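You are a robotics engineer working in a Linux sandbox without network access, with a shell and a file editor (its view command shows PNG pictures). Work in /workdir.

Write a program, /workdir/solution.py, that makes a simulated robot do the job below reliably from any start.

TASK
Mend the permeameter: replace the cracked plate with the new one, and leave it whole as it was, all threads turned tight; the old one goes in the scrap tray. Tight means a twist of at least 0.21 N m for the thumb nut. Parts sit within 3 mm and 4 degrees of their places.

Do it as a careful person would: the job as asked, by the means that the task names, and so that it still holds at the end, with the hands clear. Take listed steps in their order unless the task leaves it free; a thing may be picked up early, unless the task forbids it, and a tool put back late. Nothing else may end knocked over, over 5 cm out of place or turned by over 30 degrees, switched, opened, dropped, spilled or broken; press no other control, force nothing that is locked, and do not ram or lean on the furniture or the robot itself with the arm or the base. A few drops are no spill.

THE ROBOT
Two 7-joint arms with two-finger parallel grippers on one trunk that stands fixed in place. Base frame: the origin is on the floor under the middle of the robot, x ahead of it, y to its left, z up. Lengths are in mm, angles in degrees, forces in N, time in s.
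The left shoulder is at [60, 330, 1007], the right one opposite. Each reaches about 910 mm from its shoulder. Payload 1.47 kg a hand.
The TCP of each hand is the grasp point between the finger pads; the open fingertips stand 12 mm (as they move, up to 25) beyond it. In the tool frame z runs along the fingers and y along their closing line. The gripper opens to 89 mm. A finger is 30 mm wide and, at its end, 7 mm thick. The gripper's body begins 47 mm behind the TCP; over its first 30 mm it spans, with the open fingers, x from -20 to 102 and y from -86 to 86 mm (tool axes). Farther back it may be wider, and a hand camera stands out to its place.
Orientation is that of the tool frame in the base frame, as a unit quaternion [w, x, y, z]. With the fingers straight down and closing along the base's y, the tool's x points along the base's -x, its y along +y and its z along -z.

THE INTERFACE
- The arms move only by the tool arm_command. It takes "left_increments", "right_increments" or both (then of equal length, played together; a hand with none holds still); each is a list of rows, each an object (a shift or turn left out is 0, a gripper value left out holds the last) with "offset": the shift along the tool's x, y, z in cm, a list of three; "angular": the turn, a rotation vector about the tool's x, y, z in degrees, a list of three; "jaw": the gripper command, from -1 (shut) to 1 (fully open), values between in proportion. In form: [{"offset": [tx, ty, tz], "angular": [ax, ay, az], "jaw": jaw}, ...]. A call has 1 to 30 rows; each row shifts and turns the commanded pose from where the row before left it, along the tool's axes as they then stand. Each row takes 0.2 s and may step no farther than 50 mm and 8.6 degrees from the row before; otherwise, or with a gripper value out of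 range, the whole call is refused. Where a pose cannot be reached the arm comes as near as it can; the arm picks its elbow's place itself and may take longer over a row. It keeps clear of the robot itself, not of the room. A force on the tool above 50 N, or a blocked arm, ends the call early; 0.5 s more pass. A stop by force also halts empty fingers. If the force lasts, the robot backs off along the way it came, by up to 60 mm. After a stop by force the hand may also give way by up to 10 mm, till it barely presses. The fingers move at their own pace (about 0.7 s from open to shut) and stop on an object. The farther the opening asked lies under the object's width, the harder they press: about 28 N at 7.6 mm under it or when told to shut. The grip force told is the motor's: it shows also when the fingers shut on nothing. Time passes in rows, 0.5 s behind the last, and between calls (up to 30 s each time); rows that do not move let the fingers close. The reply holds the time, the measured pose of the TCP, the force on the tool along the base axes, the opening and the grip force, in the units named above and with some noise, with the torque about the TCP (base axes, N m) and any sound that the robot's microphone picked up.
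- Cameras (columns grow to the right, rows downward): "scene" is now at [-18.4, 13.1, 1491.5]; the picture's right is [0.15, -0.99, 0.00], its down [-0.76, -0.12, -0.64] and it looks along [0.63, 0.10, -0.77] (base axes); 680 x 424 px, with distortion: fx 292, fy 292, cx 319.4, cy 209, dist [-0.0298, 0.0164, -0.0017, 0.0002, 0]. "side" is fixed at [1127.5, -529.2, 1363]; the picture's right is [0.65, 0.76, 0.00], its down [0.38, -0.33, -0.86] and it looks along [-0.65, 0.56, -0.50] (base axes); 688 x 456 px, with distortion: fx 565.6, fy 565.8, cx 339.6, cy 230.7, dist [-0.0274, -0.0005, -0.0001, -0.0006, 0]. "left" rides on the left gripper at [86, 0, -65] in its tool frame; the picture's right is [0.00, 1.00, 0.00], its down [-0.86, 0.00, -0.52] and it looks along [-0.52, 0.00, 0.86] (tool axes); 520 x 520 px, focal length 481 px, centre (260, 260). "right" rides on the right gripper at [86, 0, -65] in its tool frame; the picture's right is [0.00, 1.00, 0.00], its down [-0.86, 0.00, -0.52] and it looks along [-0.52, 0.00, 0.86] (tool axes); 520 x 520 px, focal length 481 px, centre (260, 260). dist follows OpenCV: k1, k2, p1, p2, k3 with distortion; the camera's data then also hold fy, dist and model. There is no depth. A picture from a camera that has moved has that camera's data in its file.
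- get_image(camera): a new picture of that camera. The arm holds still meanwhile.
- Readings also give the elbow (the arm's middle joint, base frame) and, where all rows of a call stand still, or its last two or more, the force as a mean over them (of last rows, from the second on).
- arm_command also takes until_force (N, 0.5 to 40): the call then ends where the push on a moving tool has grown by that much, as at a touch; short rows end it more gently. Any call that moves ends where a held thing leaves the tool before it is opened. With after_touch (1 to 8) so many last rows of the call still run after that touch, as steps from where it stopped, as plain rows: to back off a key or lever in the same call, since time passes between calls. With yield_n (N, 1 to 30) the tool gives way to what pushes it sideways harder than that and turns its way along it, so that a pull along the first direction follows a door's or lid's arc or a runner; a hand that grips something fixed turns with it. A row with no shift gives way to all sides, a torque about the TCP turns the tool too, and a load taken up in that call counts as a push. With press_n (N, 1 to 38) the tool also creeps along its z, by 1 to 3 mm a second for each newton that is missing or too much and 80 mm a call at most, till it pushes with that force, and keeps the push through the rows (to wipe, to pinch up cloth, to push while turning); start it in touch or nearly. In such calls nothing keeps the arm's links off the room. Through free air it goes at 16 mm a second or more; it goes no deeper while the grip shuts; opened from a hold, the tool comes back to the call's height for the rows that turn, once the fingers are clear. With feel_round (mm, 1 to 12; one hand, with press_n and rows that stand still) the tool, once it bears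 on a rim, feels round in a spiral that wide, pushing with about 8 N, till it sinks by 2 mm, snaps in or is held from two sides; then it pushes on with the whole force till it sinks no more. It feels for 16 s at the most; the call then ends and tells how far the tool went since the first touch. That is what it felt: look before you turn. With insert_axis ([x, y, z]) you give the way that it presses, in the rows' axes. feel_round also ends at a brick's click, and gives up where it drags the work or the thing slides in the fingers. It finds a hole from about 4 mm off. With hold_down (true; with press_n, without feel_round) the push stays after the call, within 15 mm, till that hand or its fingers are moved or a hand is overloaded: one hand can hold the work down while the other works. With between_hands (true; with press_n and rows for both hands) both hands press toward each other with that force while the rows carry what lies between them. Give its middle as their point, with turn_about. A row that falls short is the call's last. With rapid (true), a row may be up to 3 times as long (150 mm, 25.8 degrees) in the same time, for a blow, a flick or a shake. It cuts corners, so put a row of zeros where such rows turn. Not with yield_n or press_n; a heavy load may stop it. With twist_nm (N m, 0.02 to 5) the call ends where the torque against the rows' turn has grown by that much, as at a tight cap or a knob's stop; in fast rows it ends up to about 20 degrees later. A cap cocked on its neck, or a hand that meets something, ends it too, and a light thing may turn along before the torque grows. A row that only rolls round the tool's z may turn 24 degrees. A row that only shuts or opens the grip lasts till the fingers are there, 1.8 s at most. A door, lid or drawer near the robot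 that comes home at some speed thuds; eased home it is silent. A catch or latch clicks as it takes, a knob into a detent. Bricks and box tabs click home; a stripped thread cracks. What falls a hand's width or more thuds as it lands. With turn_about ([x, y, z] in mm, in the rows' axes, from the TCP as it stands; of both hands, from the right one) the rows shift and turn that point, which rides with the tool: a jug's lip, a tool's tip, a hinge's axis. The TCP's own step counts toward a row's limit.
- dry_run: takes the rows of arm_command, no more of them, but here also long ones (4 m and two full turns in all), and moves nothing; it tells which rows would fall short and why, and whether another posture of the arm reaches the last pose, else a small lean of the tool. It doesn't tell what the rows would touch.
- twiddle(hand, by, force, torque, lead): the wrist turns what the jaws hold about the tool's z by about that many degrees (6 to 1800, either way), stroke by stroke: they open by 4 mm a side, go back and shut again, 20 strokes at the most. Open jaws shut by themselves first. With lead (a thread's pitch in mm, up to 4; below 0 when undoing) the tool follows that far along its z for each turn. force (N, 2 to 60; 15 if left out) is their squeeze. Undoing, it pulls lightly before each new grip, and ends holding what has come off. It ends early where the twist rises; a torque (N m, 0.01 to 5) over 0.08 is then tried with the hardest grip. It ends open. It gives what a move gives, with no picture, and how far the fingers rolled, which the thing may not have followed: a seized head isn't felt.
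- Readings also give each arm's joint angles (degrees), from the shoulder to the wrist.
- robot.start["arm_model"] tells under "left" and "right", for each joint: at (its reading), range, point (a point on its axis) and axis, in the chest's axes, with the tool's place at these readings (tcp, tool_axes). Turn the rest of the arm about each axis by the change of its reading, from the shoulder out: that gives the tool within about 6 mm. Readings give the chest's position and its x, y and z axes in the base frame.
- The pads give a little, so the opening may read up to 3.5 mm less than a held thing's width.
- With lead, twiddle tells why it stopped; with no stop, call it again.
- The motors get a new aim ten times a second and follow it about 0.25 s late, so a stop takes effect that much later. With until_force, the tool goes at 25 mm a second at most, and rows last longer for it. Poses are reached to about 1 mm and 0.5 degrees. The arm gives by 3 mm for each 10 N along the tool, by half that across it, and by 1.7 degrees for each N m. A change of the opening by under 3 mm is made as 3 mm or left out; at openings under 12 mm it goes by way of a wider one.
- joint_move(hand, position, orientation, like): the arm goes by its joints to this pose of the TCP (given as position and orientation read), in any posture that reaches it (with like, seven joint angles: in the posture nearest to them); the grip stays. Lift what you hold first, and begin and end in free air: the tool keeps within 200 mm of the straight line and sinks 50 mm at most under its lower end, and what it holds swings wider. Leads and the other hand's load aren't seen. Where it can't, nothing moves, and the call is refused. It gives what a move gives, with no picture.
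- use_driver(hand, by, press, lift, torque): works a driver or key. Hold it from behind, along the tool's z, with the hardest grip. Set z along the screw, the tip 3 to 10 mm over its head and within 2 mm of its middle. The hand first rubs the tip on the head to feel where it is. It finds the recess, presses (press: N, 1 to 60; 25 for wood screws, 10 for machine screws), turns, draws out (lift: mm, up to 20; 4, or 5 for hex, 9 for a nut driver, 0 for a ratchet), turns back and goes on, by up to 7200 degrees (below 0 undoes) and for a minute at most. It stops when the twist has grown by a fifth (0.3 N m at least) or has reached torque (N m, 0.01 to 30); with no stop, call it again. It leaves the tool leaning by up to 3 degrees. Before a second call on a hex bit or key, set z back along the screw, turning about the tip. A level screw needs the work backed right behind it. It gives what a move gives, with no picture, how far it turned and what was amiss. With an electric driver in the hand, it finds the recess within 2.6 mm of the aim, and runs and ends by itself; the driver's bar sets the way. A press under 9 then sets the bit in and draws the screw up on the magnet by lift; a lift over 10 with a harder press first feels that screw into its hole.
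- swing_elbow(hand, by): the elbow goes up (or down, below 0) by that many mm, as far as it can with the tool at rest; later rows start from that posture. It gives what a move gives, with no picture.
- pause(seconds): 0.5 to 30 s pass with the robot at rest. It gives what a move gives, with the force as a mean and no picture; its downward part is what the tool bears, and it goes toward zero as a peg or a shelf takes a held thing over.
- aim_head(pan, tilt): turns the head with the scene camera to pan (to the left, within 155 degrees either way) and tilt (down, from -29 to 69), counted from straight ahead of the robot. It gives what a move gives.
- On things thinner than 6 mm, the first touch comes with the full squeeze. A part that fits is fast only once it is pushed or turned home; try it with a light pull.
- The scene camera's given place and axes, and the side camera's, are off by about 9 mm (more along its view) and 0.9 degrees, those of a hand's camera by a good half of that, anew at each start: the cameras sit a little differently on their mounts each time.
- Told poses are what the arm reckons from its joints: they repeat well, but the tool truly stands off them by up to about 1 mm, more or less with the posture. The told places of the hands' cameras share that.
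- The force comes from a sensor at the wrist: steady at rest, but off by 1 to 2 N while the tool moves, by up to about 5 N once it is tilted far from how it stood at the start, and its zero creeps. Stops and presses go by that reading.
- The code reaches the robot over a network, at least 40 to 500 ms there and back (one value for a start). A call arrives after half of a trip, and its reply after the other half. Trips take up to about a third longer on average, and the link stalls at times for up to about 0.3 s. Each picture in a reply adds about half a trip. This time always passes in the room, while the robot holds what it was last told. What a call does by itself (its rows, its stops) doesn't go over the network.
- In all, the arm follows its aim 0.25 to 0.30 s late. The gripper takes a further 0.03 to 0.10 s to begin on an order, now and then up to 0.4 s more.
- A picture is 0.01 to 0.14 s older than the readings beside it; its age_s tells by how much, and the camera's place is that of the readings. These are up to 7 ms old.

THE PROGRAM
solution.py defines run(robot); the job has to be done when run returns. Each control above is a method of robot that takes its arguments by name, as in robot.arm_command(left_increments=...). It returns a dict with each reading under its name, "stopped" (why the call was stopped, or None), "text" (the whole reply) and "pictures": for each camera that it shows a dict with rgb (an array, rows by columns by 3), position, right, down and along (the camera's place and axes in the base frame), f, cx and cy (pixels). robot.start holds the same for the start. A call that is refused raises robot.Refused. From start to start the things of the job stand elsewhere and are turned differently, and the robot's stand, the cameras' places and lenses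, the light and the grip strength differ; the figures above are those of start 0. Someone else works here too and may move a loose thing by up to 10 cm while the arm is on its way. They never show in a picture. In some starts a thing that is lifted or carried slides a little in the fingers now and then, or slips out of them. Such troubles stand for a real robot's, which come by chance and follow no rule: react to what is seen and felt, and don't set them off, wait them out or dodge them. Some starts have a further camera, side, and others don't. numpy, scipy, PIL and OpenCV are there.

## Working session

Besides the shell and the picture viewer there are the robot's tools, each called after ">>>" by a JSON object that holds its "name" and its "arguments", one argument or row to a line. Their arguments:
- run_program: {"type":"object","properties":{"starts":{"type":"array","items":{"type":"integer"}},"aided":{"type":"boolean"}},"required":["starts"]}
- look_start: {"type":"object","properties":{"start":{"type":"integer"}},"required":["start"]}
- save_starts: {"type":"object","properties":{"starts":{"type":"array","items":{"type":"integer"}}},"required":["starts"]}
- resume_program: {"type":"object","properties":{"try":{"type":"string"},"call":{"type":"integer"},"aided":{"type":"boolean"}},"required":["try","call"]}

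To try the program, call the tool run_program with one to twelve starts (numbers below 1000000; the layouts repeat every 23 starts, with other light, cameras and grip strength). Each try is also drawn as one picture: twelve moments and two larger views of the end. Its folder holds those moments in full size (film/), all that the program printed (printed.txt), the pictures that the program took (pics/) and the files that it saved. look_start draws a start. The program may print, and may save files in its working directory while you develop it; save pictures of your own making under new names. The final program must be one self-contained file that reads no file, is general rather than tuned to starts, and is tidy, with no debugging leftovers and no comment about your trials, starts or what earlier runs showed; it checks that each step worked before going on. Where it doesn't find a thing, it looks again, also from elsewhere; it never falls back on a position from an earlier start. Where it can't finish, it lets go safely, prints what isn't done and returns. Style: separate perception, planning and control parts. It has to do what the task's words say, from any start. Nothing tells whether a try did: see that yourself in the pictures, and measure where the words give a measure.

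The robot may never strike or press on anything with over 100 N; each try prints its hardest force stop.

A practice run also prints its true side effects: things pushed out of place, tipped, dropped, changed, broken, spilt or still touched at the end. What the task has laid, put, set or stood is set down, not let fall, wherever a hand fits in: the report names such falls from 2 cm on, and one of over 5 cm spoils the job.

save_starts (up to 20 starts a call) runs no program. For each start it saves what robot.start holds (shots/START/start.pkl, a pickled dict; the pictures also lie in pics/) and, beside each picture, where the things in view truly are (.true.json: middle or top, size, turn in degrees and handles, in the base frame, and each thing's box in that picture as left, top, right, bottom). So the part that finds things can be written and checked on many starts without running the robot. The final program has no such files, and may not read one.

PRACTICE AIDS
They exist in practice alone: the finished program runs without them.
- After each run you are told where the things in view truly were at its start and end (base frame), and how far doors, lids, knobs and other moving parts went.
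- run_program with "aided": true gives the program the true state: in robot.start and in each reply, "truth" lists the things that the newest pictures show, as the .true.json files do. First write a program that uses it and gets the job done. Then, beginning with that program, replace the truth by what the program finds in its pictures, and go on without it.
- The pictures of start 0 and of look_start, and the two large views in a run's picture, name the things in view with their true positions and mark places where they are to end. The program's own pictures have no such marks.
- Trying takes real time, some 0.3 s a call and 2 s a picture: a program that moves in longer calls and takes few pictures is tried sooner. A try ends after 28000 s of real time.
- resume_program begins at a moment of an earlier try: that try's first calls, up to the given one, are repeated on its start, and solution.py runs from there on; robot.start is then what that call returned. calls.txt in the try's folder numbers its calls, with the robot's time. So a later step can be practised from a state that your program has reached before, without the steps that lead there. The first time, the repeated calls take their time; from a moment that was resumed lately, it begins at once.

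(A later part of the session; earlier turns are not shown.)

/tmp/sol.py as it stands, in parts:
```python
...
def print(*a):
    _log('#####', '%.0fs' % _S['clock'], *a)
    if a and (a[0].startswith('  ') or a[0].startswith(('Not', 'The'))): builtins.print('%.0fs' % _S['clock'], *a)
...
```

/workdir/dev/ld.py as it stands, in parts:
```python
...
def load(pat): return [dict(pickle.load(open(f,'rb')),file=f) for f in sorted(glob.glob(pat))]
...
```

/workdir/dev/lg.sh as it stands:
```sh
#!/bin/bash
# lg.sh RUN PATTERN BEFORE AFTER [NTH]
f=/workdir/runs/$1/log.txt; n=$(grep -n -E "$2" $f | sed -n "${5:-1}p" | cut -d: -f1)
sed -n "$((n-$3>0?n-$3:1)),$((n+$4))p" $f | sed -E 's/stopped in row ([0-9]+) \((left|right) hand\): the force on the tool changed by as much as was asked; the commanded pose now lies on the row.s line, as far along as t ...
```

View /workdir/runs/017_start8/film.png

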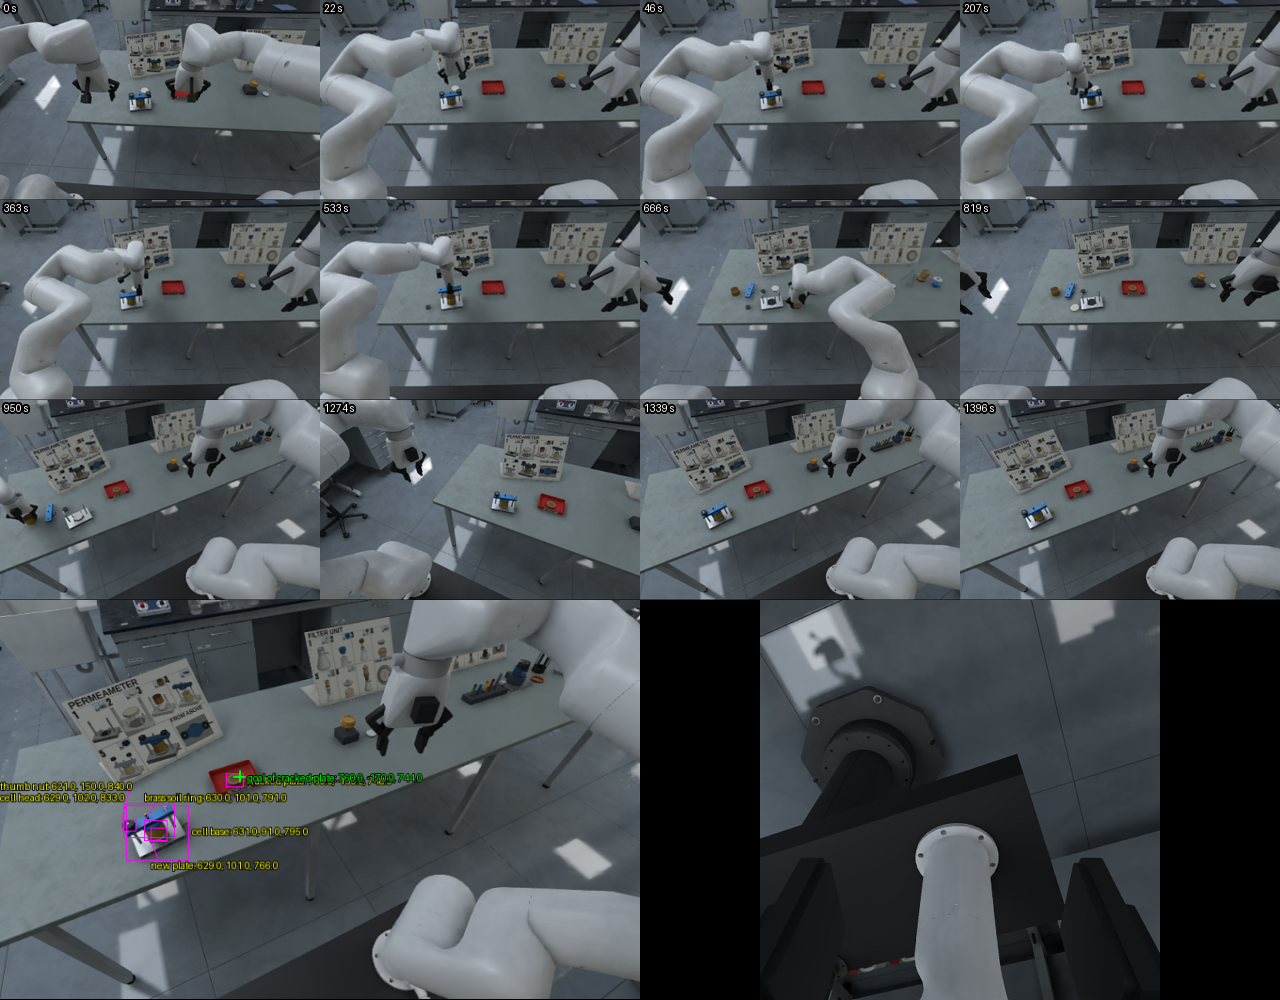

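```bash
cd /workdir && cat > dev/nuts.py <<'E'
import sys,pickle,re,glob,os
for run in sys.argv[1:]:
    run='/workdir/runs/'+run;print('==',run[-11:]);acc=[];on=False
    for l in open(run+'/log.txt'):
        m=re.match(r"(\d+) (\d+)s . twiddle \{'by': (-?[\d.]+).*?'torque': ([\d.]+).*rolled: (-?[\d.]+) \| strokes: (\d+)( \| stopped: (.{22}))?",l)
        if m: acc.append('%d/%s'%(float(m[5]),m[6])+(' [T%s %s]'%(m[4],m[8].replace('the twist at the wrist','twist')[:12]) if m[8] else ''))
        m=re.match(r"(\d+) get_image",l)
        if m and acc:
            f=run+'/p%03d.pkl'%int(m[1])
            tr=pickle.load(open(f,'rb'))['truth'] if os.path.exists(f) else []
            print(' ',' '.join(acc),'| sum',sum(int(a.split('/')[0]) for a in acc),'->',[(t['name'][-4:],t['centre'][2],t['yaw'],t.get('tilt')) for t in tr if t['name'] in('thumb nut','cell head') and t['centre'][2]>800]);acc=[]
E
python dev/nuts.py 017_start0 017_start2 017_start5 017_start10 017_start1 017_start8 | cut -c1-230
```

```text
== /017_start0
  -870/6 -730/5 -720/5 [T0.8 it has come ] | sum -2320 -> [('head', 832.0, 43.0, 0), (' nut', 841.0, 43.0, 0), (' nut', 888.0, -157.0, 0)]
  -890/6 -720/5 -720/5 [T0.8 it has come ] | sum -2330 -> [('head', 832.0, 43.0, 0), (' nut', 891.0, -148.0, 1)]
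  720/5 720/5 720/5 232/5 [T0.32 twist] | sum 2392 -> [('head', 834.0, 43.0, 4), (' nut', 840.0, -176.0, 0)]
  720/5 300/4 [T0.32 twist] | sum 1020 -> [('head', 833.0, 42.0, 3), (' nut', 845.0, 100.0, 0), (' nut', 840.0, -176.0, 0)]
  54/2 [T0.32 twist] | sum 54 -> [('head', 833.0, 42.0, 3), (' nut', 845.0, 60.0, 0), (' nut', 840.0, -176.0, 0)]
  1/2 [T0.32 twist] | sum 1 -> [('head', 833.0, 42.0, 3), (' nut', 845.0, 55.0, 0), (' nut', 840.0, -175.0, 0)]
  27/2 [T0.32 twist] | sum 27 -> [('head', 833.0, 42.0, 3), (' nut', 845.0, 37.0, 0), (' nut', 840.0, -175.0, 0)]
  17/2 [T0.32 twist] | sum 17 -> [('head', 833.0, 42.0, 3), (' nut', 845.0, 13.0, 0), (' nut', 840.0, -175.0, 0)]
  1/2 [T0.32 twist] | sum 1 -> [('head', 833.0, 42.0, 3), (' nut', 845.0, 10.0, 0), (' nut', 840.0, -174.0, 0)]
== /017_start2
  -900/6 -790/5 -540/4 [T0.8 it has come ] | sum -2230 -> [('head', 832.0, -91.0, 0), (' nut', 891.0, -22.0, 0), (' nut', 841.0, -91.0, 0)]
  -900/6 -770/5 -540/4 [T0.8 it has come ] | sum -2210 -> [('head', 832.0, -91.0, 0), (' nut', 890.0, -41.0, 0)]
  720/6 720/6 720/6 343/6 [T0.32 twist] | sum 2503 -> [('head', 834.0, -91.0, 5), (' nut', 839.0, 10.0, 0)]
  114/4 [T0.32 twist] | sum 114 -> [('head', 834.0, -92.0, 5), (' nut', 839.0, 13.0, 0), (' nut', 848.0, -80.0, 0)]
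  39/2 [T0.32 twist] | sum 39 -> [('head', 834.0, -92.0, 5), (' nut', 839.0, 17.0, 0), (' nut', 848.0, -116.0, 0)]
  2/2 [T0.32 twist] | sum 2 -> [('head', 834.0, -92.0, 5), (' nut', 839.0, 18.0, 0), (' nut', 848.0, -129.0, 0)]
  31/2 [T0.32 twist] | sum 31 -> [('head', 834.0, -92.0, 5), (' nut', 839.0, 19.0, 0), (' nut', 848.0, -159.0, 0)]
  7/2 [T0.32 twist] | sum 7 -> [('head', 834.0, -92.0, 5), (' nut', 839.0, 20.0, 0), (' nut', 848.0, -170.0, 0)]
  18/2 [T0.32 twist] | sum 18 -> [('head', 834.0, -92.0, 5), (' nut', 839.0, 21.0, 0), (' nut', 848.0, 176.0, 0)]
== /017_start5
  -830/6 -720/5 -720/5 [T0.8 it has come ] | sum -2270 -> [('head', 832.0, -132.0, 0), (' nut', 892.0, -22.0, 1), (' nut', 841.0, -132.0, 0)]
  -830/6 -720/5 -720/5 [T0.8 it has come ] | sum -2270 -> [('head', 832.0, -132.0, 0), (' nut', 891.0, -23.0, 0)]
  720/5 720/5 720/5 297/5 [T0.32 twist] | sum 2457 -> [('head', 834.0, -132.0, 5), (' nut', 840.0, -88.0, 0)]
  200/3 [T0.32 it turns too] | sum 200 -> [('head', 834.0, -133.0, 5), (' nut', 840.0, -87.0, 0), (' nut', 848.0, -29.0, 0)]
  62/2 [T0.32 twist] | sum 62 -> [('head', 834.0, -133.0, 4), (' nut', 840.0, -85.0, 0), (' nut', 847.0, -69.0, 0)]
  37/2 [T0.32 twist] | sum 37 -> [('head', 834.0, -133.0, 4), (' nut', 840.0, -83.0, 0), (' nut', 847.0, -103.0, 0)]
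  47/2 [T0.32 twist] | sum 47 -> [('head', 834.0, -133.0, 4), (' nut', 840.0, -81.0, 0), (' nut', 847.0, -164.0, 0)]
  11/2 [T0.32 twist] | sum 11 -> [('head', 834.0, -133.0, 4), (' nut', 840.0, -79.0, 0), (' nut', 847.0, -175.0, 0)]
  40/2 [T0.32 twist] | sum 40 -> [('head', 834.0, -133.0, 4), (' nut', 840.0, -78.0, 0), (' nut', 847.0, 154.0, 0)]
== 017_start10
  -900/6 -900/6 -400/3 [T0.8 it has come ] | sum -2200 -> [('head', 832.0, -75.0, 0), (' nut', 891.0, -35.0, 0), (' nut', 841.0, -75.0, 0)]
  -900/6 -900/6 -390/3 [T0.8 it has come ] | sum -2190 -> [('head', 832.0, -75.0, 0), (' nut', 891.0, -45.0, 0)]
  720/6 720/6 720/6 267/5 [T0.32 twist] | sum 2427 -> [('head', 833.0, -73.0, 4), (' nut', 840.0, -140.0, 0)]
  720/6 184/4 [T0.32 twist] | sum 904 -> [('head', 833.0, -76.0, 3), (' nut', 840.0, -136.0, 0), (' nut', 845.0, -88.0, 0)]
  2/2 [T0.32 twist] | sum 2 -> [('head', 833.0, -76.0, 3), (' nut', 840.0, -132.0, 0), (' nut', 845.0, -104.0, 0)]
  11/2 [T0.32 twist] | sum 11 -> [('head', 833.0, -76.0, 3), (' nut', 840.0, -130.0, 0), (' nut', 845.0, -116.0, 0)]
  46/2 [T0.32 twist] | sum 46 -> [('head', 833.0, -76.0, 3), (' nut', 840.0, -128.0, 0), (' nut', 845.0, -139.0, 0)]
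  43/2 [T0.32 twist] | sum 43 -> [('head', 833.0, -76.0, 3), (' nut', 840.0, -127.0, 0), (' nut', 845.0, 178.0, 0)]
  1/2 [T0.32 twist] | sum 1 -> [('head', 833.0, -76.0, 3), (' nut', 840.0, -126.0, 0), (' nut', 845.0, 169.0, 0)]
== /017_start1
  -900/6 -790/5 -540/4 [T0.8 it has come ] | sum -2230 -> [('head', 832.0, -47.0, 0), (' nut', 891.0, 23.0, 0), (' nut', 841.0, -47.0, 0)]
  -900/6 -780/5 -540/4 [T0.8 it has come ] | sum -2220 -> [('head', 832.0, -47.0, 0), (' nut', 891.0, 13.0, 0)]
  720/6 720/6 720/6 354/5 [T0.32 twist] | sum 2514 -> [('head', 834.0, -46.0, 5), (' nut', 840.0, 134.0, 0)]
  361/7 [T0.32 twist] | sum 361 -> [('head', 834.0, -48.0, 4), (' nut', 840.0, 140.0, 0), (' nut', 847.0, 158.0, 0)]
  1/2 [T0.32 twist] | sum 1 -> [('head', 834.0, -47.0, 4), (' nut', 840.0, 140.0, 0), (' nut', 847.0, 145.0, 0)]
  7/2 [T0.32 twist] | sum 7 -> [('head', 834.0, -48.0, 4), (' nut', 840.0, 142.0, 0), (' nut', 847.0, 132.0, 0)]
  29/2 [T0.32 twist] | sum 29 -> [('head', 834.0, -47.0, 4), (' nut', 840.0, 143.0, 0), (' nut', 847.0, 117.0, 0)]
  1/2 [T0.32 twist] | sum 1 -> [('head', 834.0, -48.0, 4), (' nut', 840.0, 144.0, 0), (' nut', 847.0, 103.0, 0)]
== /017_start8
  -900/6 -790/5 -540/4 [T0.8 it has come ] | sum -2230 -> [('head', 832.0, -80.0, 0), (' nut', 891.0, -10.0, 0), (' nut', 841.0, -80.0, 0)]
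  -900/6 -760/5 -540/4 [T0.8 it has come ] | sum -2200 -> [('head', 832.0, -80.0, 0), (' nut', 891.0, -47.0, 0)]
  720/6 720/6 720/6 196/5 [T0.32 twist] | sum 2356 -> [('head', 833.0, -80.0, 3), (' nut', 840.0, -139.0, 0)]
```

```bash
cd /workdir && W=170 dev/lg.sh 017_start7 "could not be made" 6 0; W=170 dev/lg.sh 017_start11 "ring is not on" 8 6;  W=190 dev/lg.sh 017_start1 "nut slipped" 8 8; W=190 dev/lg.sh 017_start11 "out of reach" 3 0
```

```text
295 892s l 7rows p[591.4 325.8 912.6] F[-0.6 -0.1 -2.2] Mz 0.00 w 32.1 g 28 J7 39 [move<rise<pick<fetch]
296 895s l 7rows p[687.7 148.8 911.6] F[-0.3 0. -2.1] Mz -0.01 w 32.1 g 28 J7 63 [move<hover<over_seat<insert]
 find_in_hand #298: cell head at [687.7 149.5 872.9] yaw -133.4 tilt 0.4 sup 0.94/241 pur 0.98 ERR [-0.3 -0.5] z -0.1 yaw -0.4 held [ 0.6 -0.2 38.9] change [ 0.6 -0.2 1.1
 find_cell #298: cell NONE 
##### 896s the cell could not be made out
130 567s l 6rows p[714.5 274.9 910.5] F[ 0. 0.1 -0.9] Mz 0.02 w 44.4 g 0 J7 -38 [move<rise<set_down<park]
##### 567s take off the soil ring
131 568s l jaw p[714.9 275.2 911.5] F[ 0. 0.2 -0.5] Mz 0.02 w 66.2 g 0 J7 -38 [jaws<take_out<take_off]
132 570s l 7rows p[653.1 81.1 911.3] F[-0.1 0.4 -0.9] Mz 0.01 w 66.2 g 0 J7 -1 [move<hover<over_seat<inspect]
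 find_cell #134: cell at [653.5 79.9 738.9] yaw 153.6 tilt 0.0 sup 0.95/286 pur 0.00 ERR [0. 0.3] z -1.1 yaw -0.4 
 find_on_cell #134: brass soil ring NONE 
##### 571s the soil ring is not on the cell
135 572s l 1rows p[652.7 79.4 910.2] F[ 0. 0. -0.6] Mz 0.01 w 66.2 g 0 J7 -1 [move<hover<over_seat<inspect]
 find_cell #137: cell at [653.4 79.8 738.9] yaw 153.7 tilt 0.0 sup 0.92/259 pur 0.08 ERR [-0.1 0.2] z -1.1 yaw -0.3 
 find_on_cell #137: brass soil ring NONE 
138 575s l 4rows p[705.6 58.2 994.3] F[ 0. 0.1 -0.7] Mz 0.00 w 66.2 g 0 J7 1 [move<hover<view<search]
 find #325: thumb nut at [ 582. -160.6 739. ] yaw -148.0 tilt 0.0 sup 0.94/79 pur 1.00 ERR [ 0. -0.6] z -1.0 
326 1022s r 14rows u5.0 p[ 582.3 -161.3 767.4] F[ 0.1 -0.1 -0.2] Mz 0.00 w 44.8 g 0 J7 1 [feel<approach<grasp<pick]
327 1023s r jaw p[ 582.3 -161.4 767.5] F[ 0.1 -0.4 0.3] Mz -0.01 w 31.9 g 28 J7 1 [jaws<shut_on<grasp<pick]
328 1024s r 4rows p[ 582. -161.2 779.7] F[ 0.1 -0.3 -0.5] Mz -0.02 w 31.9 g 28 J7 1 [move<pick<fetch<put_on]
329 1026s r 7rows p[ 581.8 -160.9 911.1] F[ 0. -0.3 -0.7] Mz -0.01 w 31.9 g 28 J7 0 [move<rise<pick<fetch]
330 1027s r 9rows p[ 629.7 -112.8 911. ] F[ 0.4 -0.4 -0.1] Mz -0.01 w 16.0 g 0 J7 31 heard: thud | stopped in row 4 (right hand): the held thing left the tool [move<hover<over_seat<insert]
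331 1029s r jaw p[ 629.5 -112.9 910.9] F[-0.1 -0.4 -0.3] Mz -0.01 w 44.0 g 0 J7 30 [jaws<let_go<move<hover]
##### 1029s the thumb nut slipped out of the fingers
332 1030s r 5rows p[695.3 -45.3 911. ] F[-0.2 -0.3 -0.3] Mz 0.00 w 44.0 g 0 J7 70 [move<hover<over_seat<inspect]
 find_cell #334: cell at [660.9 -9. 739. ] yaw 133.0 tilt 0.0 sup 0.98/210 pur 0.96 ERR [ 1.2 -0.8] z -1.0 yaw -0.0 
 find_on_cell #334: thumb nut NONE 
335 1034s r 9rows p[701.1 -85.7 963.7] F[ 0. 0. -0.7] Mz -0.02 w 44.0 g 0 J7 1 [move<hover<view<search]
262 800s r 22rows p[ 599.8 56.2 1035.3] F[ 0.1 -0.1 -0.2] Mz -0.02 w 88.8 g 0 J7 27 [move<hover<view<clues]
##### 800s a pose was out of reach
```

```bash
cd /workdir && python dev/show.py 017_start7 298 017_start11 134 137 017_start2 271 321 356
```

```text
(no output)
```

View /workdir/view/a.png

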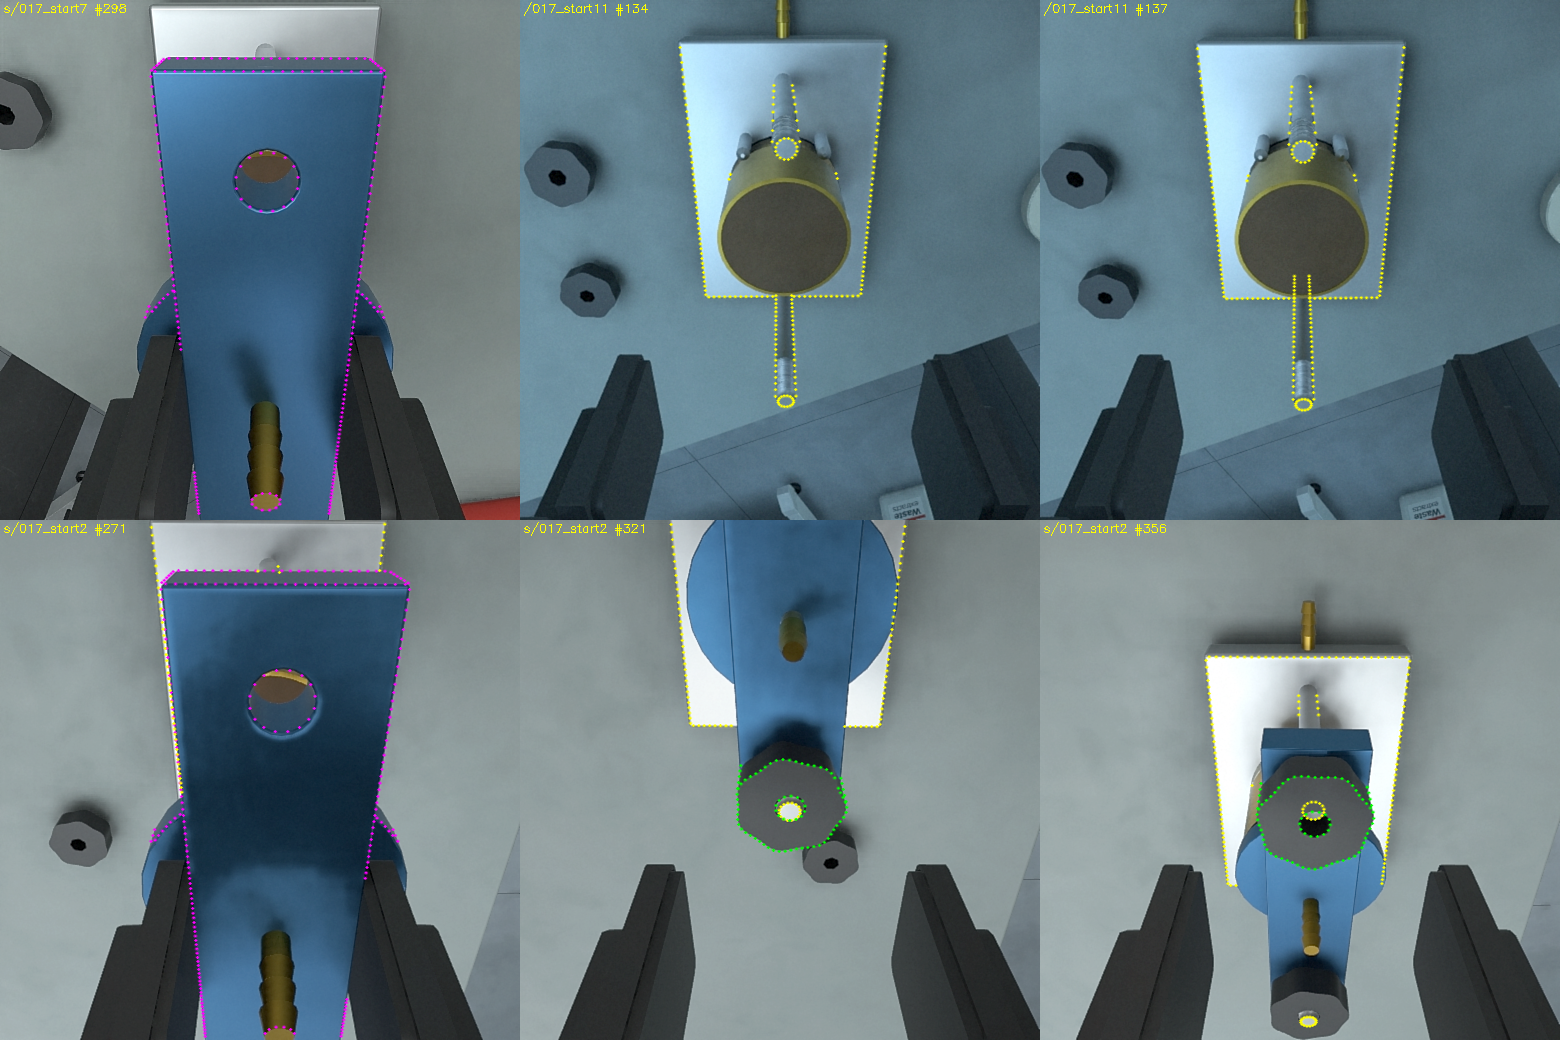

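```bash
cd /workdir && cp -r src src_v1 && grep -c "feel_round" runs/017_*/log.txt; grep -h "feel_round" runs/017_*/log.txt | cut -c1-330; cat > /tmp/t8.py <<'E'
import glob,cv2,numpy as np,os
np.set_printoptions(precision=2,suppress=True,linewidth=200)
def tones(f):
    rgb=cv2.GaussianBlur(np.float32(cv2.imread(f)[:,:,::-1]),(0,0),1.06);log=np.log(rgb+4)
    return np.dstack([log.mean(2), log[..., 0] - log[..., 1], log[..., 0] - log[..., 2]])[::3,::3].reshape(-1,3)
def old(s):
    g=s[np.abs(s[:,1:]).max(1)<0.3]
    if len(g)<100: g=s
    return np.median(g[g[:,0]>np.percentile(g[:,0],70)-0.5],0)
def new(s):
    g=s[np.abs(s-np.median(s,0))[:,1:].max(1)<0.25]
    return np.median(g[g[:,0]>np.percentile(g[:,0],70)-0.5],0)
for run in sorted(glob.glob('/workdir/runs/01[67]_*')):
    for cam in ('left','right','scene'):
        fs=[f for f in sorted(glob.glob(f'{run}/pics/*_{cam}.png')) if '/000_' not in f]
        if not fs: continue
        S=[tones(f) for f in fs];o=np.array([old(s) for s in S]);n=np.array([new(s) for s in S]);m=np.median(n,0)
        print(run[-11:],cam,len(fs),'ref',m,'dev old',np.abs(o-m).max(0),'new',np.abs(n-m).max(0),os.path.basename(fs[np.abs(n-m)[:,2].argmax()]))
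E
python /tmp/t8.py
```

```text
runs/017_start0/log.txt:1
runs/017_start1/log.txt:2
runs/017_start10/log.txt:3
runs/017_start11/log.txt:0
runs/017_start2/log.txt:1
runs/017_start5/log.txt:2
runs/017_start7/log.txt:0
runs/017_start8/log.txt:1
368 1072s r idle {'press_n': 8, 'feel_round': 3} p[553.7 -83.2 866.8] F[ 0.5 -0.1  0.9] Mz 0.05 w 32.0 g 28 J7 -12 the right tool went since the first touch: [-1.0, -0.9, -7.8] | stopped in row 5 (right hand): it sank and bears again, or is held from two sides; the commanded pose is now the measured one [insert<put_on]
264 754s r idle {'press_n': 8, 'feel_round': 3} p[663.  -10.  848.1] F[-5.6 -5.6  7.5] Mz 0.71 w 32.5 g 28 J7 76 the right tool went since the first touch: [0.0, -2.5, -0.6] [insert<put_on]
292 800s r idle {'press_n': 8, 'feel_round': 3} p[624.9  26.6 864.8] F[-0.4 -0.5  0.9] Mz -0.01 w 30.8 g 29 J7 81 the right tool went since the first touch: [-3.9, -1.0, -0.5] | stopped in row 5 (right hand): it sank and bears again, or is held from two sides; the commanded pose is now the measured one [insert<put_on]
306 863s l idle {'press_n': 8, 'feel_round': 3} p[646.5  20.2 847.8] F[-0.7  0.3 -1.6] Mz -0.02 w 31.9 g 28 J7 -45 the left tool went since the first touch: [-0.8, 1.1, -8.3] | stopped in row 5 (left hand): it sank and bears again, or is held from two sides; the commanded pose is now the measured one [insert<put_on]
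332 914s l idle {'press_n': 8, 'feel_round': 3} p[633.   67.5 867.1] F[-3.5  0.8  0.4] Mz 0.00 w 30.0 g 28 J7 -50 the left tool went since the first touch: [-0.2, 0.6, -0.6] | stopped in row 5 (left hand): it sank and bears again, or is held from two sides; the commanded pose is now the measured one [insert<put_on]
382 1165s l idle {'press_n': 8, 'feel_round': 3} p[659.8 -28.1 868.3] F[-0.1 -0.9  0.3] Mz -0.01 w 30.0 g 29 J7 -38 the left tool went since the first touch: [-1.2, 0.1, -7.8] | stopped in row 5 (left hand): it sank and bears again, or is held from two sides; the commanded pose is now the measured one [insert<put_on]
275 806s l idle {'press_n': 8, 'feel_round': 3} p[635.9  89.6 849. ] F[ 0.1 -0.7 -1.3] Mz 0.00 w 32.1 g 28 J7 -62 the left tool went since the first touch: [1.4, 0.5, -27.6] | stopped in row 5 (left hand): it sank and bears again, or is held from two sides; the commanded pose is now the measured one [insert<put_on]
304 911s l idle {'press_n': 8, 'feel_round': 3} p[720.  184.1 849. ] F[ 0.3 -0.1  1.6] Mz 0.00 w 32.0 g 28 J7 58 the left tool went since the first touch: [-1.3, -0.6, -8.6] | stopped in row 5 (left hand): it sank and bears again, or is held from two sides; the commanded pose is now the measured one [insert<put_on]
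335 955s l idle {'press_n': 8, 'feel_round': 3} p[754.4 221.6 869.8] F[0.3 0.2 2.2] Mz 0.00 w 29.5 g 28 J7 54 the left tool went since the first touch: [-0.4, 0.2, -7.3] | stopped in row 5 (left hand): it sank and bears again, or is held from two sides; the commanded pose is now the measured one [insert<put_on]
266 795s l idle {'press_n': 8, 'feel_round': 3} p[629.2  99.7 788.3] F[-2.5  3.2  8.4] Mz -0.04 w 52.8 g 28 J7 -50 the left tool went since the first touch: [-1.7, -1.3, -0.2] [insert<put_on]
/016_start0 left 14 ref [ 4.37 -0.1  -0.12] dev old [0.12 0.01 0.01] new [0.12 0.01 0.01] 221_left.png
/016_start0 right 40 ref [ 4.49 -0.11 -0.16] dev old [0.12 0.   0.  ] new [0.12 0.   0.  ] 241_right.png
/016_start0 scene 1 ref [ 4.56 -0.11 -0.16] dev old [0. 0. 0.] new [0. 0. 0.] 007_scene.png
/016_start2 left 45 ref [ 4.87 -0.11 -0.11] dev old [0.26 0.01 0.01] new [0.26 0.01 0.01] 395_left.png
/016_start2 right 9 ref [ 4.6  -0.1  -0.09] dev old [0.12 0.01 0.01] new [0.12 0.01 0.01] 201_right.png
/016_start2 scene 2 ref [ 4.94 -0.06 -0.05] dev old [0.01 0.   0.  ] new [0.01 0.   0.  ] 007_scene.png
/016_start3 left 42 ref [ 4.87 -0.09 -0.14] dev old [0.19 0.01 0.01] new [0.19 0.01 0.01] 028_left.png
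/016_start3 right 13 ref [ 4.88 -0.09 -0.14] dev old [0.1  0.01 0.01] new [0.1  0.01 0.01] 207_right.png
/016_start3 scene 1 ref [ 5.06 -0.08 -0.14] dev old [0. 0. 0.] new [0. 0. 0.] 008_scene.png
/016_start4 left 53 ref [ 4.81 -0.13 -0.17] dev old [0.14 0.   0.01] new [0.14 0.   0.01] 292_left.png
/016_start4 right 9 ref [ 4.9  -0.08 -0.02] dev old [0.14 0.01 0.01] new [0.15 0.01 0.01] 227_right.png
/016_start4 scene 1 ref [ 4.98 -0.09 -0.12] dev old [0. 0. 0.] new [0. 0. 0.] 007_scene.png
/016_start6 left 45 ref [ 4.73 -0.06 -0.04] dev old [0.17 0.01 0.01] new [0.17 0.   0.01] 103_left.png
/016_start6 right 9 ref [ 4.82 -0.1  -0.09] dev old [0.11 0.   0.01] new [0.11 0.   0.01] 226_right.png
/016_start6 scene 1 ref [ 4.81 -0.08 -0.08] dev old [0. 0. 0.] new [0. 0. 0.] 007_scene.png
/016_start9 left 50 ref [ 4.67 -0.06 -0.05] dev old [0.15 0.01 0.01] new [0.15 0.01 0.01] 187_left.png
/016_start9 scene 1 ref [ 4.84 -0.07 -0.07] dev old [0. 0. 0.] new [0. 0. 0.] 007_scene.png
/017_start0 left 9 ref [ 4.36 -0.11 -0.12] dev old [0.09 0.01 0.01] new [0.09 0.01 0.01] 212_left.png
/017_start0 right 52 ref [ 4.43 -0.12 -0.16] dev old [0.19 0.01 0.01] new [0.19 0.01 0.01] 326_right.png
/017_start0 scene 1 ref [ 4.57 -0.11 -0.16] dev old [0. 0. 0.] new [0. 0. 0.] 007_scene.png
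/017_start1 left 1 ref [ 4.69 -0.02  0.07] dev old [0. 0. 0.] new [0. 0. 0.] 011_left.png
/017_start1 right 58 ref [ 4.74 -0.03  0.03] dev old [0.23 0.01 0.01] new [0.54 0.26 0.56] 190_right.png
/017_start1 scene 1 ref [4.74 0.01 0.07] dev old [0. 0. 0.] new [0. 0. 0.] 007_scene.png
017_start10 left 54 ref [ 4.87 -0.05 -0.  ] dev old [0.15 0.01 0.01] new [0.15 0.01 0.01] 312_left.png
017_start10 right 9 ref [ 4.84 -0.05  0.  ] dev old [0.11 0.01 0.01] new [0.11 0.01 0.01] 215_right.png
017_start10 scene 1 ref [ 4.8  -0.07 -0.05] dev old [0. 0. 0.] new [0. 0. 0.] 007_scene.png
017_start11 left 89 ref [ 4.62 -0.34 -0.47] dev old [0.85 0.62 0.61] new [0.13 0.01 0.03] 334_left.png
017_start11 right 14 ref [ 4.64 -0.08 -0.05] dev old [0.05 0.   0.01] new [0.05 0.   0.01] 490_right.png
017_start11 scene 16 ref [ 4.65 -0.06 -0.04] dev old [0.05 0.01 0.01] new [0.05 0.01 0.01] 373_scene.png
/017_start2 left 51 ref [ 4.88 -0.11 -0.11] dev old [0.14 0.01 0.01] new [0.14 0.01 0.01] 263_left.png
/017_start2 right 9 ref [ 4.63 -0.1  -0.09] dev old [0.1  0.01 0.01] new [0.1  0.01 0.01] 213_right.png
/017_start2 scene 1 ref [ 4.93 -0.06 -0.05] dev old [0. 0. 0.] new [0. 0. 0.] 007_scene.png
/017_start5 left 51 ref [ 4.71 -0.04  0.04] dev old [0.14 0.   0.01] new [0.14 0.   0.01] 313_left.png
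/017_start5 right 12 ref [ 4.71 -0.09 -0.03] dev old [0.08 0.01 0.01] new [0.08 0.01 0.01] 211_right.png
/017_start5 scene 1 ref [ 4.68 -0.04  0.  ] dev old [0. 0. 0.] new [0. 0. 0.] 007_scene.png
/017_start7 left 53 ref [ 4.63 -0.11 -0.09] dev old [0.18 0.01 0.01] new [0.18 0.01 0.01] 459_left.png
/017_start7 right 12 ref [ 4.63 -0.08 -0.05] dev old [0.25 0.01 0.01] new [0.25 0.01 0.01] 184_right.png
/017_start7 scene 1 ref [ 4.71 -0.09 -0.11] dev old [0. 0. 0.] new [0. 0. 0.] 007_scene.png
/017_start8 left 75 ref [ 4.7  -0.13 -0.18] dev old [0.15 0.   0.01] new [0.15 0.   0.01] 494_left.png
/017_start8 right 12 ref [ 4.67 -0.12 -0.15] dev old [0.12 0.01 0.01] new [0.12 0.01 0.01] 231_right.png
/017_start8 scene 13 ref [ 4.72 -0.09 -0.12] dev old [0.03 0.01 0.01] new [0.03 0.01 0.01] 332_scene.png
```

```bash
cd /workdir; wc -l src/*; cat src/p1_geom.py src/p2_model.py
```

```text
   95 src/p1_geom.py
  125 src/p2_model.py
  371 src/p3_see.py
  201 src/p4_plan.py
  197 src/p5_control.py
  438 src/p6_job.py
   88 src/x_arm.py
 1515 total
import itertools
from dataclasses import dataclass
from functools import cached_property

import cv2
import numpy as np
from scipy import ndimage
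from scipy.spatial.transform import Rotation

# ======================================================================
# GEOMETRY (mm, degrees; a pose is a 4 x 4 matrix in the base frame)
# ======================================================================

UP = np.array([0.0, 0.0, 1.0])
FINGERS_DOWN = np.diag([-1.0, 1.0, -1.0])


def rot(vector):
    return Rotation.from_rotvec(vector, degrees=True).as_matrix()


def rotvec(matrix):
    return Rotation.from_matrix(matrix).as_rotvec(degrees=True)


def pose(position=(0.0, 0.0, 0.0), matrix=np.eye(3)):
    out = np.eye(4)
    out[:3, :3], out[:3, 3] = matrix, position
    return out


def upright(position, yaw=0.0):
    return pose(position, rot(yaw * UP))


def inverse(p):
    return pose(-p[:3, :3].T @ p[:3, 3], p[:3, :3].T)


def apply(p, points):
    return np.asarray(points) @ p[:3, :3].T + p[:3, 3]


def shifted(p, shift):
    return pose(p[:3, 3] + shift, p[:3, :3])


def at_height(p, z):
    return shifted(p, (z - p[2, 3]) * UP)


def turned_about(p, point, vector):
    return pose(point, rot(vector)) @ pose(-np.asarray(point)) @ p


def direction(angle):
    return np.array([np.cos(np.radians(angle)), np.sin(np.radians(angle)), 0.0])


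def bearing(vector):
    return float(np.degrees(np.arctan2(vector[1], vector[0])))


def wrap(angle, period=360.0):
    return (angle + period / 2) % period - period / 2


def span(a, b):
    """Level distance between two points."""
    return float(np.hypot(a[0] - b[0], a[1] - b[1]))


def yaw_of(p):
    return bearing(p[:3, 0])


def tilt_of(p):
    return float(np.degrees(np.arccos(np.clip(abs(p[2, 2]), 0.0, 1.0))))


def tool_pose(position, yaw, swing=(0.0, 0.0, 0.0)):
    """Fingers down, turned by yaw, then swung about a level rotation vector."""
    return pose(position, rot(swing) @ rot(yaw * UP) @ FINGERS_DOWN)


def yaw_and_swing(tool):
    axis = np.cross(-UP, tool[:3, 2])
    swing = axis / max(np.linalg.norm(axis), 1e-9) * tilt_of(tool)
    return bearing(-(rot(-swing) @ tool[:3, 0])), swing


def lean_toward(heading, angle):
    """The swing that points the fingers toward a compass heading."""
    return np.cross(-UP, direction(heading)) * angle

# ======================================================================
# MODELS of the robot and of the parts (a part's origin is the middle of its underside)
# ======================================================================

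SHOULDER = {"left": np.array([60.0, 330.0, 1007.0]), "right": np.array([60.0, -330.0, 1007.0])}
ARM_LENGTH, WRIST_BACK, WRIST_ASIDE = 648.9, 247.0, 76.0
CAMERA = pose([86.0, 0.0, -65.0], np.array([[0.0, -0.8554, -0.518], [1.0, 0.0, 0.0], [0.0, -0.518, 0.8554]]))
WIDE_OPEN = 89.0


def fingertip(opening):
    """How far the fingertips stand beyond the TCP; the fingers swing on links."""
    return np.sqrt(55.0 ** 2 - (35.465 - (WIDE_OPEN - opening) / 2) ** 2) - 29.34


def hand_points(opening):
    """Points on the outside of the fingers, the body and the camera, in the tool's axes."""
    fingers = [(x, sign * (opening / 2 + y), fingertip(opening) - z) for x in (-15, 0, 15) for sign in (1, -1)
               for y, z in ((0, 0), (7, 0), (12, 25), (25, 40), (42, 55))]
    return np.array([*fingers, *itertools.product((-20, 20), (-35, 0, 35), [-47]),
                     *itertools.product((-60, 0, 40), (-37, 0, 37), [-90]), *itertools.product((70, 92, 115), (-16, 16), [-60])])


def circle(radius, x=0.0, y=0.0, count=32):
    angle = np.arange(count) * 2 * np.pi / count
    return np.column_stack([x + radius * np.cos(angle), y + radius * np.sin(angle)])


def rectangle(length, width, x=0.0, y=0.0):
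    return np.array([[1, 1], [-1, 1], [-1, -1], [1, -1]]) * [length / 2, width / 2] + [x, y]


@dataclass
class Prism:
    """An upright solid.

    `edges` names those that show well: t(op) or only its f(ar) side, s(ides), b(ottom); c if it has the part's colour.
    """
    outline: np.ndarray
    low: float
    high: float
    edges: str = "ts"

    def moved(self, shift, edges):
        return Prism(self.outline + shift[:2], self.low + shift[2], self.high + shift[2], edges)

    @cached_property
    def faces(self):
        """Outward normals and offsets of the planes that bound it; the underside comes last."""
        hull = self.outline[cv2.convexHull(np.float32(self.outline), returnPoints=False)[:, 0]]
        sides = np.roll(hull, -1, 0) - hull
        normals = np.column_stack([sides[:, 1], -sides[:, 0], np.zeros(len(hull))]) / np.linalg.norm(sides, axis=1)[:, None]
        return np.vstack([normals, UP, -UP]), np.r_[np.sum(normals[:, :2] * hull, 1), self.high, -self.low]


@dataclass
class Shape:
    """`face` is the flat outline of one colour, at `level`, by which the part is first picked out."""
    prisms: list
    colour: str
    face: np.ndarray
    level: float
    period: float = 0.0         # its look repeats after this turn; 0 if it is round


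def mark(outline, level):
    """A line on a face, such as the rim of a hole."""
    return Prism(outline, level, level, "t")


USUAL_BENCH_HEIGHT = 740.0      # only to begin the search; the true height is then seen and felt
BASE_TOP, GASKET_TOP, PIN_TOP, POST_X, POST_TOP = 17.5, 22.0, 45.0, 50.0, 110.0
HEAD_DISC_TOP, TRAY_FLOOR = 10.3, 4.0
PITCH, THREAD_TRAVEL = 1.25, 7.3
NUT_OUTLINE = circle(15.45 + 0.65 * np.cos(np.arange(56) * np.pi / 4), count=56)
HEAD_OUTLINE = np.vstack([[[66, -16], [66, 16]], circle(29)[3:14], [[-66, 16], [-66, -16]], circle(29)[19:30]])

BASE = Shape([Prism(rectangle(132.3, 88), 0, BASE_TOP, "t"), Prism(circle(27), BASE_TOP, GASKET_TOP, "tc")]
             + [Prism(circle(4, x, count=16), BASE_TOP, POST_TOP - 1, "s") for x in (-POST_X, POST_X)]
             + [mark(circle(3.1, x, count=16), POST_TOP) for x in (-POST_X, POST_X)]
             + [Prism(circle(3, x, y, 8), BASE_TOP, PIN_TOP, "") for x in (-22, 22) for y in (-22, 22)]
             + [Prism(rectangle(176, 8), 4, 13, "")],
             "black", circle(27), GASKET_TOP, 180)
NEW_PLATE = Shape([Prism(circle(27.1), 1, 8.1, "fsbc")], "white", circle(27), 9)
OLD_PLATE = Shape([Prism(circle(27.1), 1, 8.1, "fsbc")], "brown", circle(27), 9)
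RING = Shape([Prism(circle(27), 0, 40.3, "tsbc"), mark(circle(25.4), 40.3)], "brown", circle(27), 40)
HEAD = Shape([Prism(circle(29), 0, HEAD_DISC_TOP, "tsc"), Prism(rectangle(132.2, 32), 10.4, 22, "tsbc"), Prism(circle(2.55, count=12), 22, 42, "t")]
             + [mark(circle(4.9, x, count=16), 22) for x in (-POST_X, POST_X)], "blue", HEAD_OUTLINE, 22, 180)
NUT = Shape([Prism(NUT_OUTLINE, 0, 16.2, "tsc"), mark(circle(4.3, count=14), 16.2)], "black", circle(15.5), 16.2, 360 / 7)
TRAY_OUTLINE = np.vstack([circle(7, x, y, 12)[[3 * k, 3 * k + 1, 3 * k + 2, (3 * k + 3) % 12]] for k, (x, y) in enumerate(rectangle(135.7, 100.3))])
TRAY = Shape([Prism(TRAY_OUTLINE, 0, 27.3, "tc")], "red", rectangle(150, 115), 28, 180)

TRAY_WALLS = ([Prism(rectangle(150, 4, 0, y), 0, 28) for y in (-55.5, 55.5)]
              + [Prism(rectangle(4, 115, x, 0), 0, 28) for x in (-73, 73)])
CELL_BULK = [Prism(rectangle(176, 88), 0, BASE_TOP), Prism(rectangle(134, 58), 0, POST_TOP + 3)]


@dataclass(eq=False)
class Part:
    name: str
    shape: Shape
    width: float = 0.0          # between the pads
    tips: float = 0.0           # how far over its underside the fingertips grip
    seat: tuple = (0, 0, 0)     # its place in the cell
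    entry: float = 0.0          # the level in the cell at which it meets the pins or posts that guide it
    place: np.ndarray = None    # where it was last seen

    @property
    def opening(self):
        return self.width + 13

    @property
    def thin(self):
        return self.shape.level < 10


def cell_shape(stack, untouched=False):
    """The base with these parts on it. Once a part has been moved, its edges no longer tell where the base is."""
    top = next((part for part in reversed(stack) if part.shape is not NUT), Part("base", BASE))
    prisms = [prism.moved(np.zeros(3), prism.edges.replace("c", "") if stack else prism.edges) for prism in BASE.prisms]
    for part in stack:
        for prism in part.shape.prisms:
            edges = "" if part is not top else prism.edges if untouched else "c" * ("c" in prism.edges)
            prisms.append(prism.moved(part.seat, edges))
    return Shape(prisms, top.shape.colour, top.shape.face, top.seat[2] + top.shape.level, 180)
```

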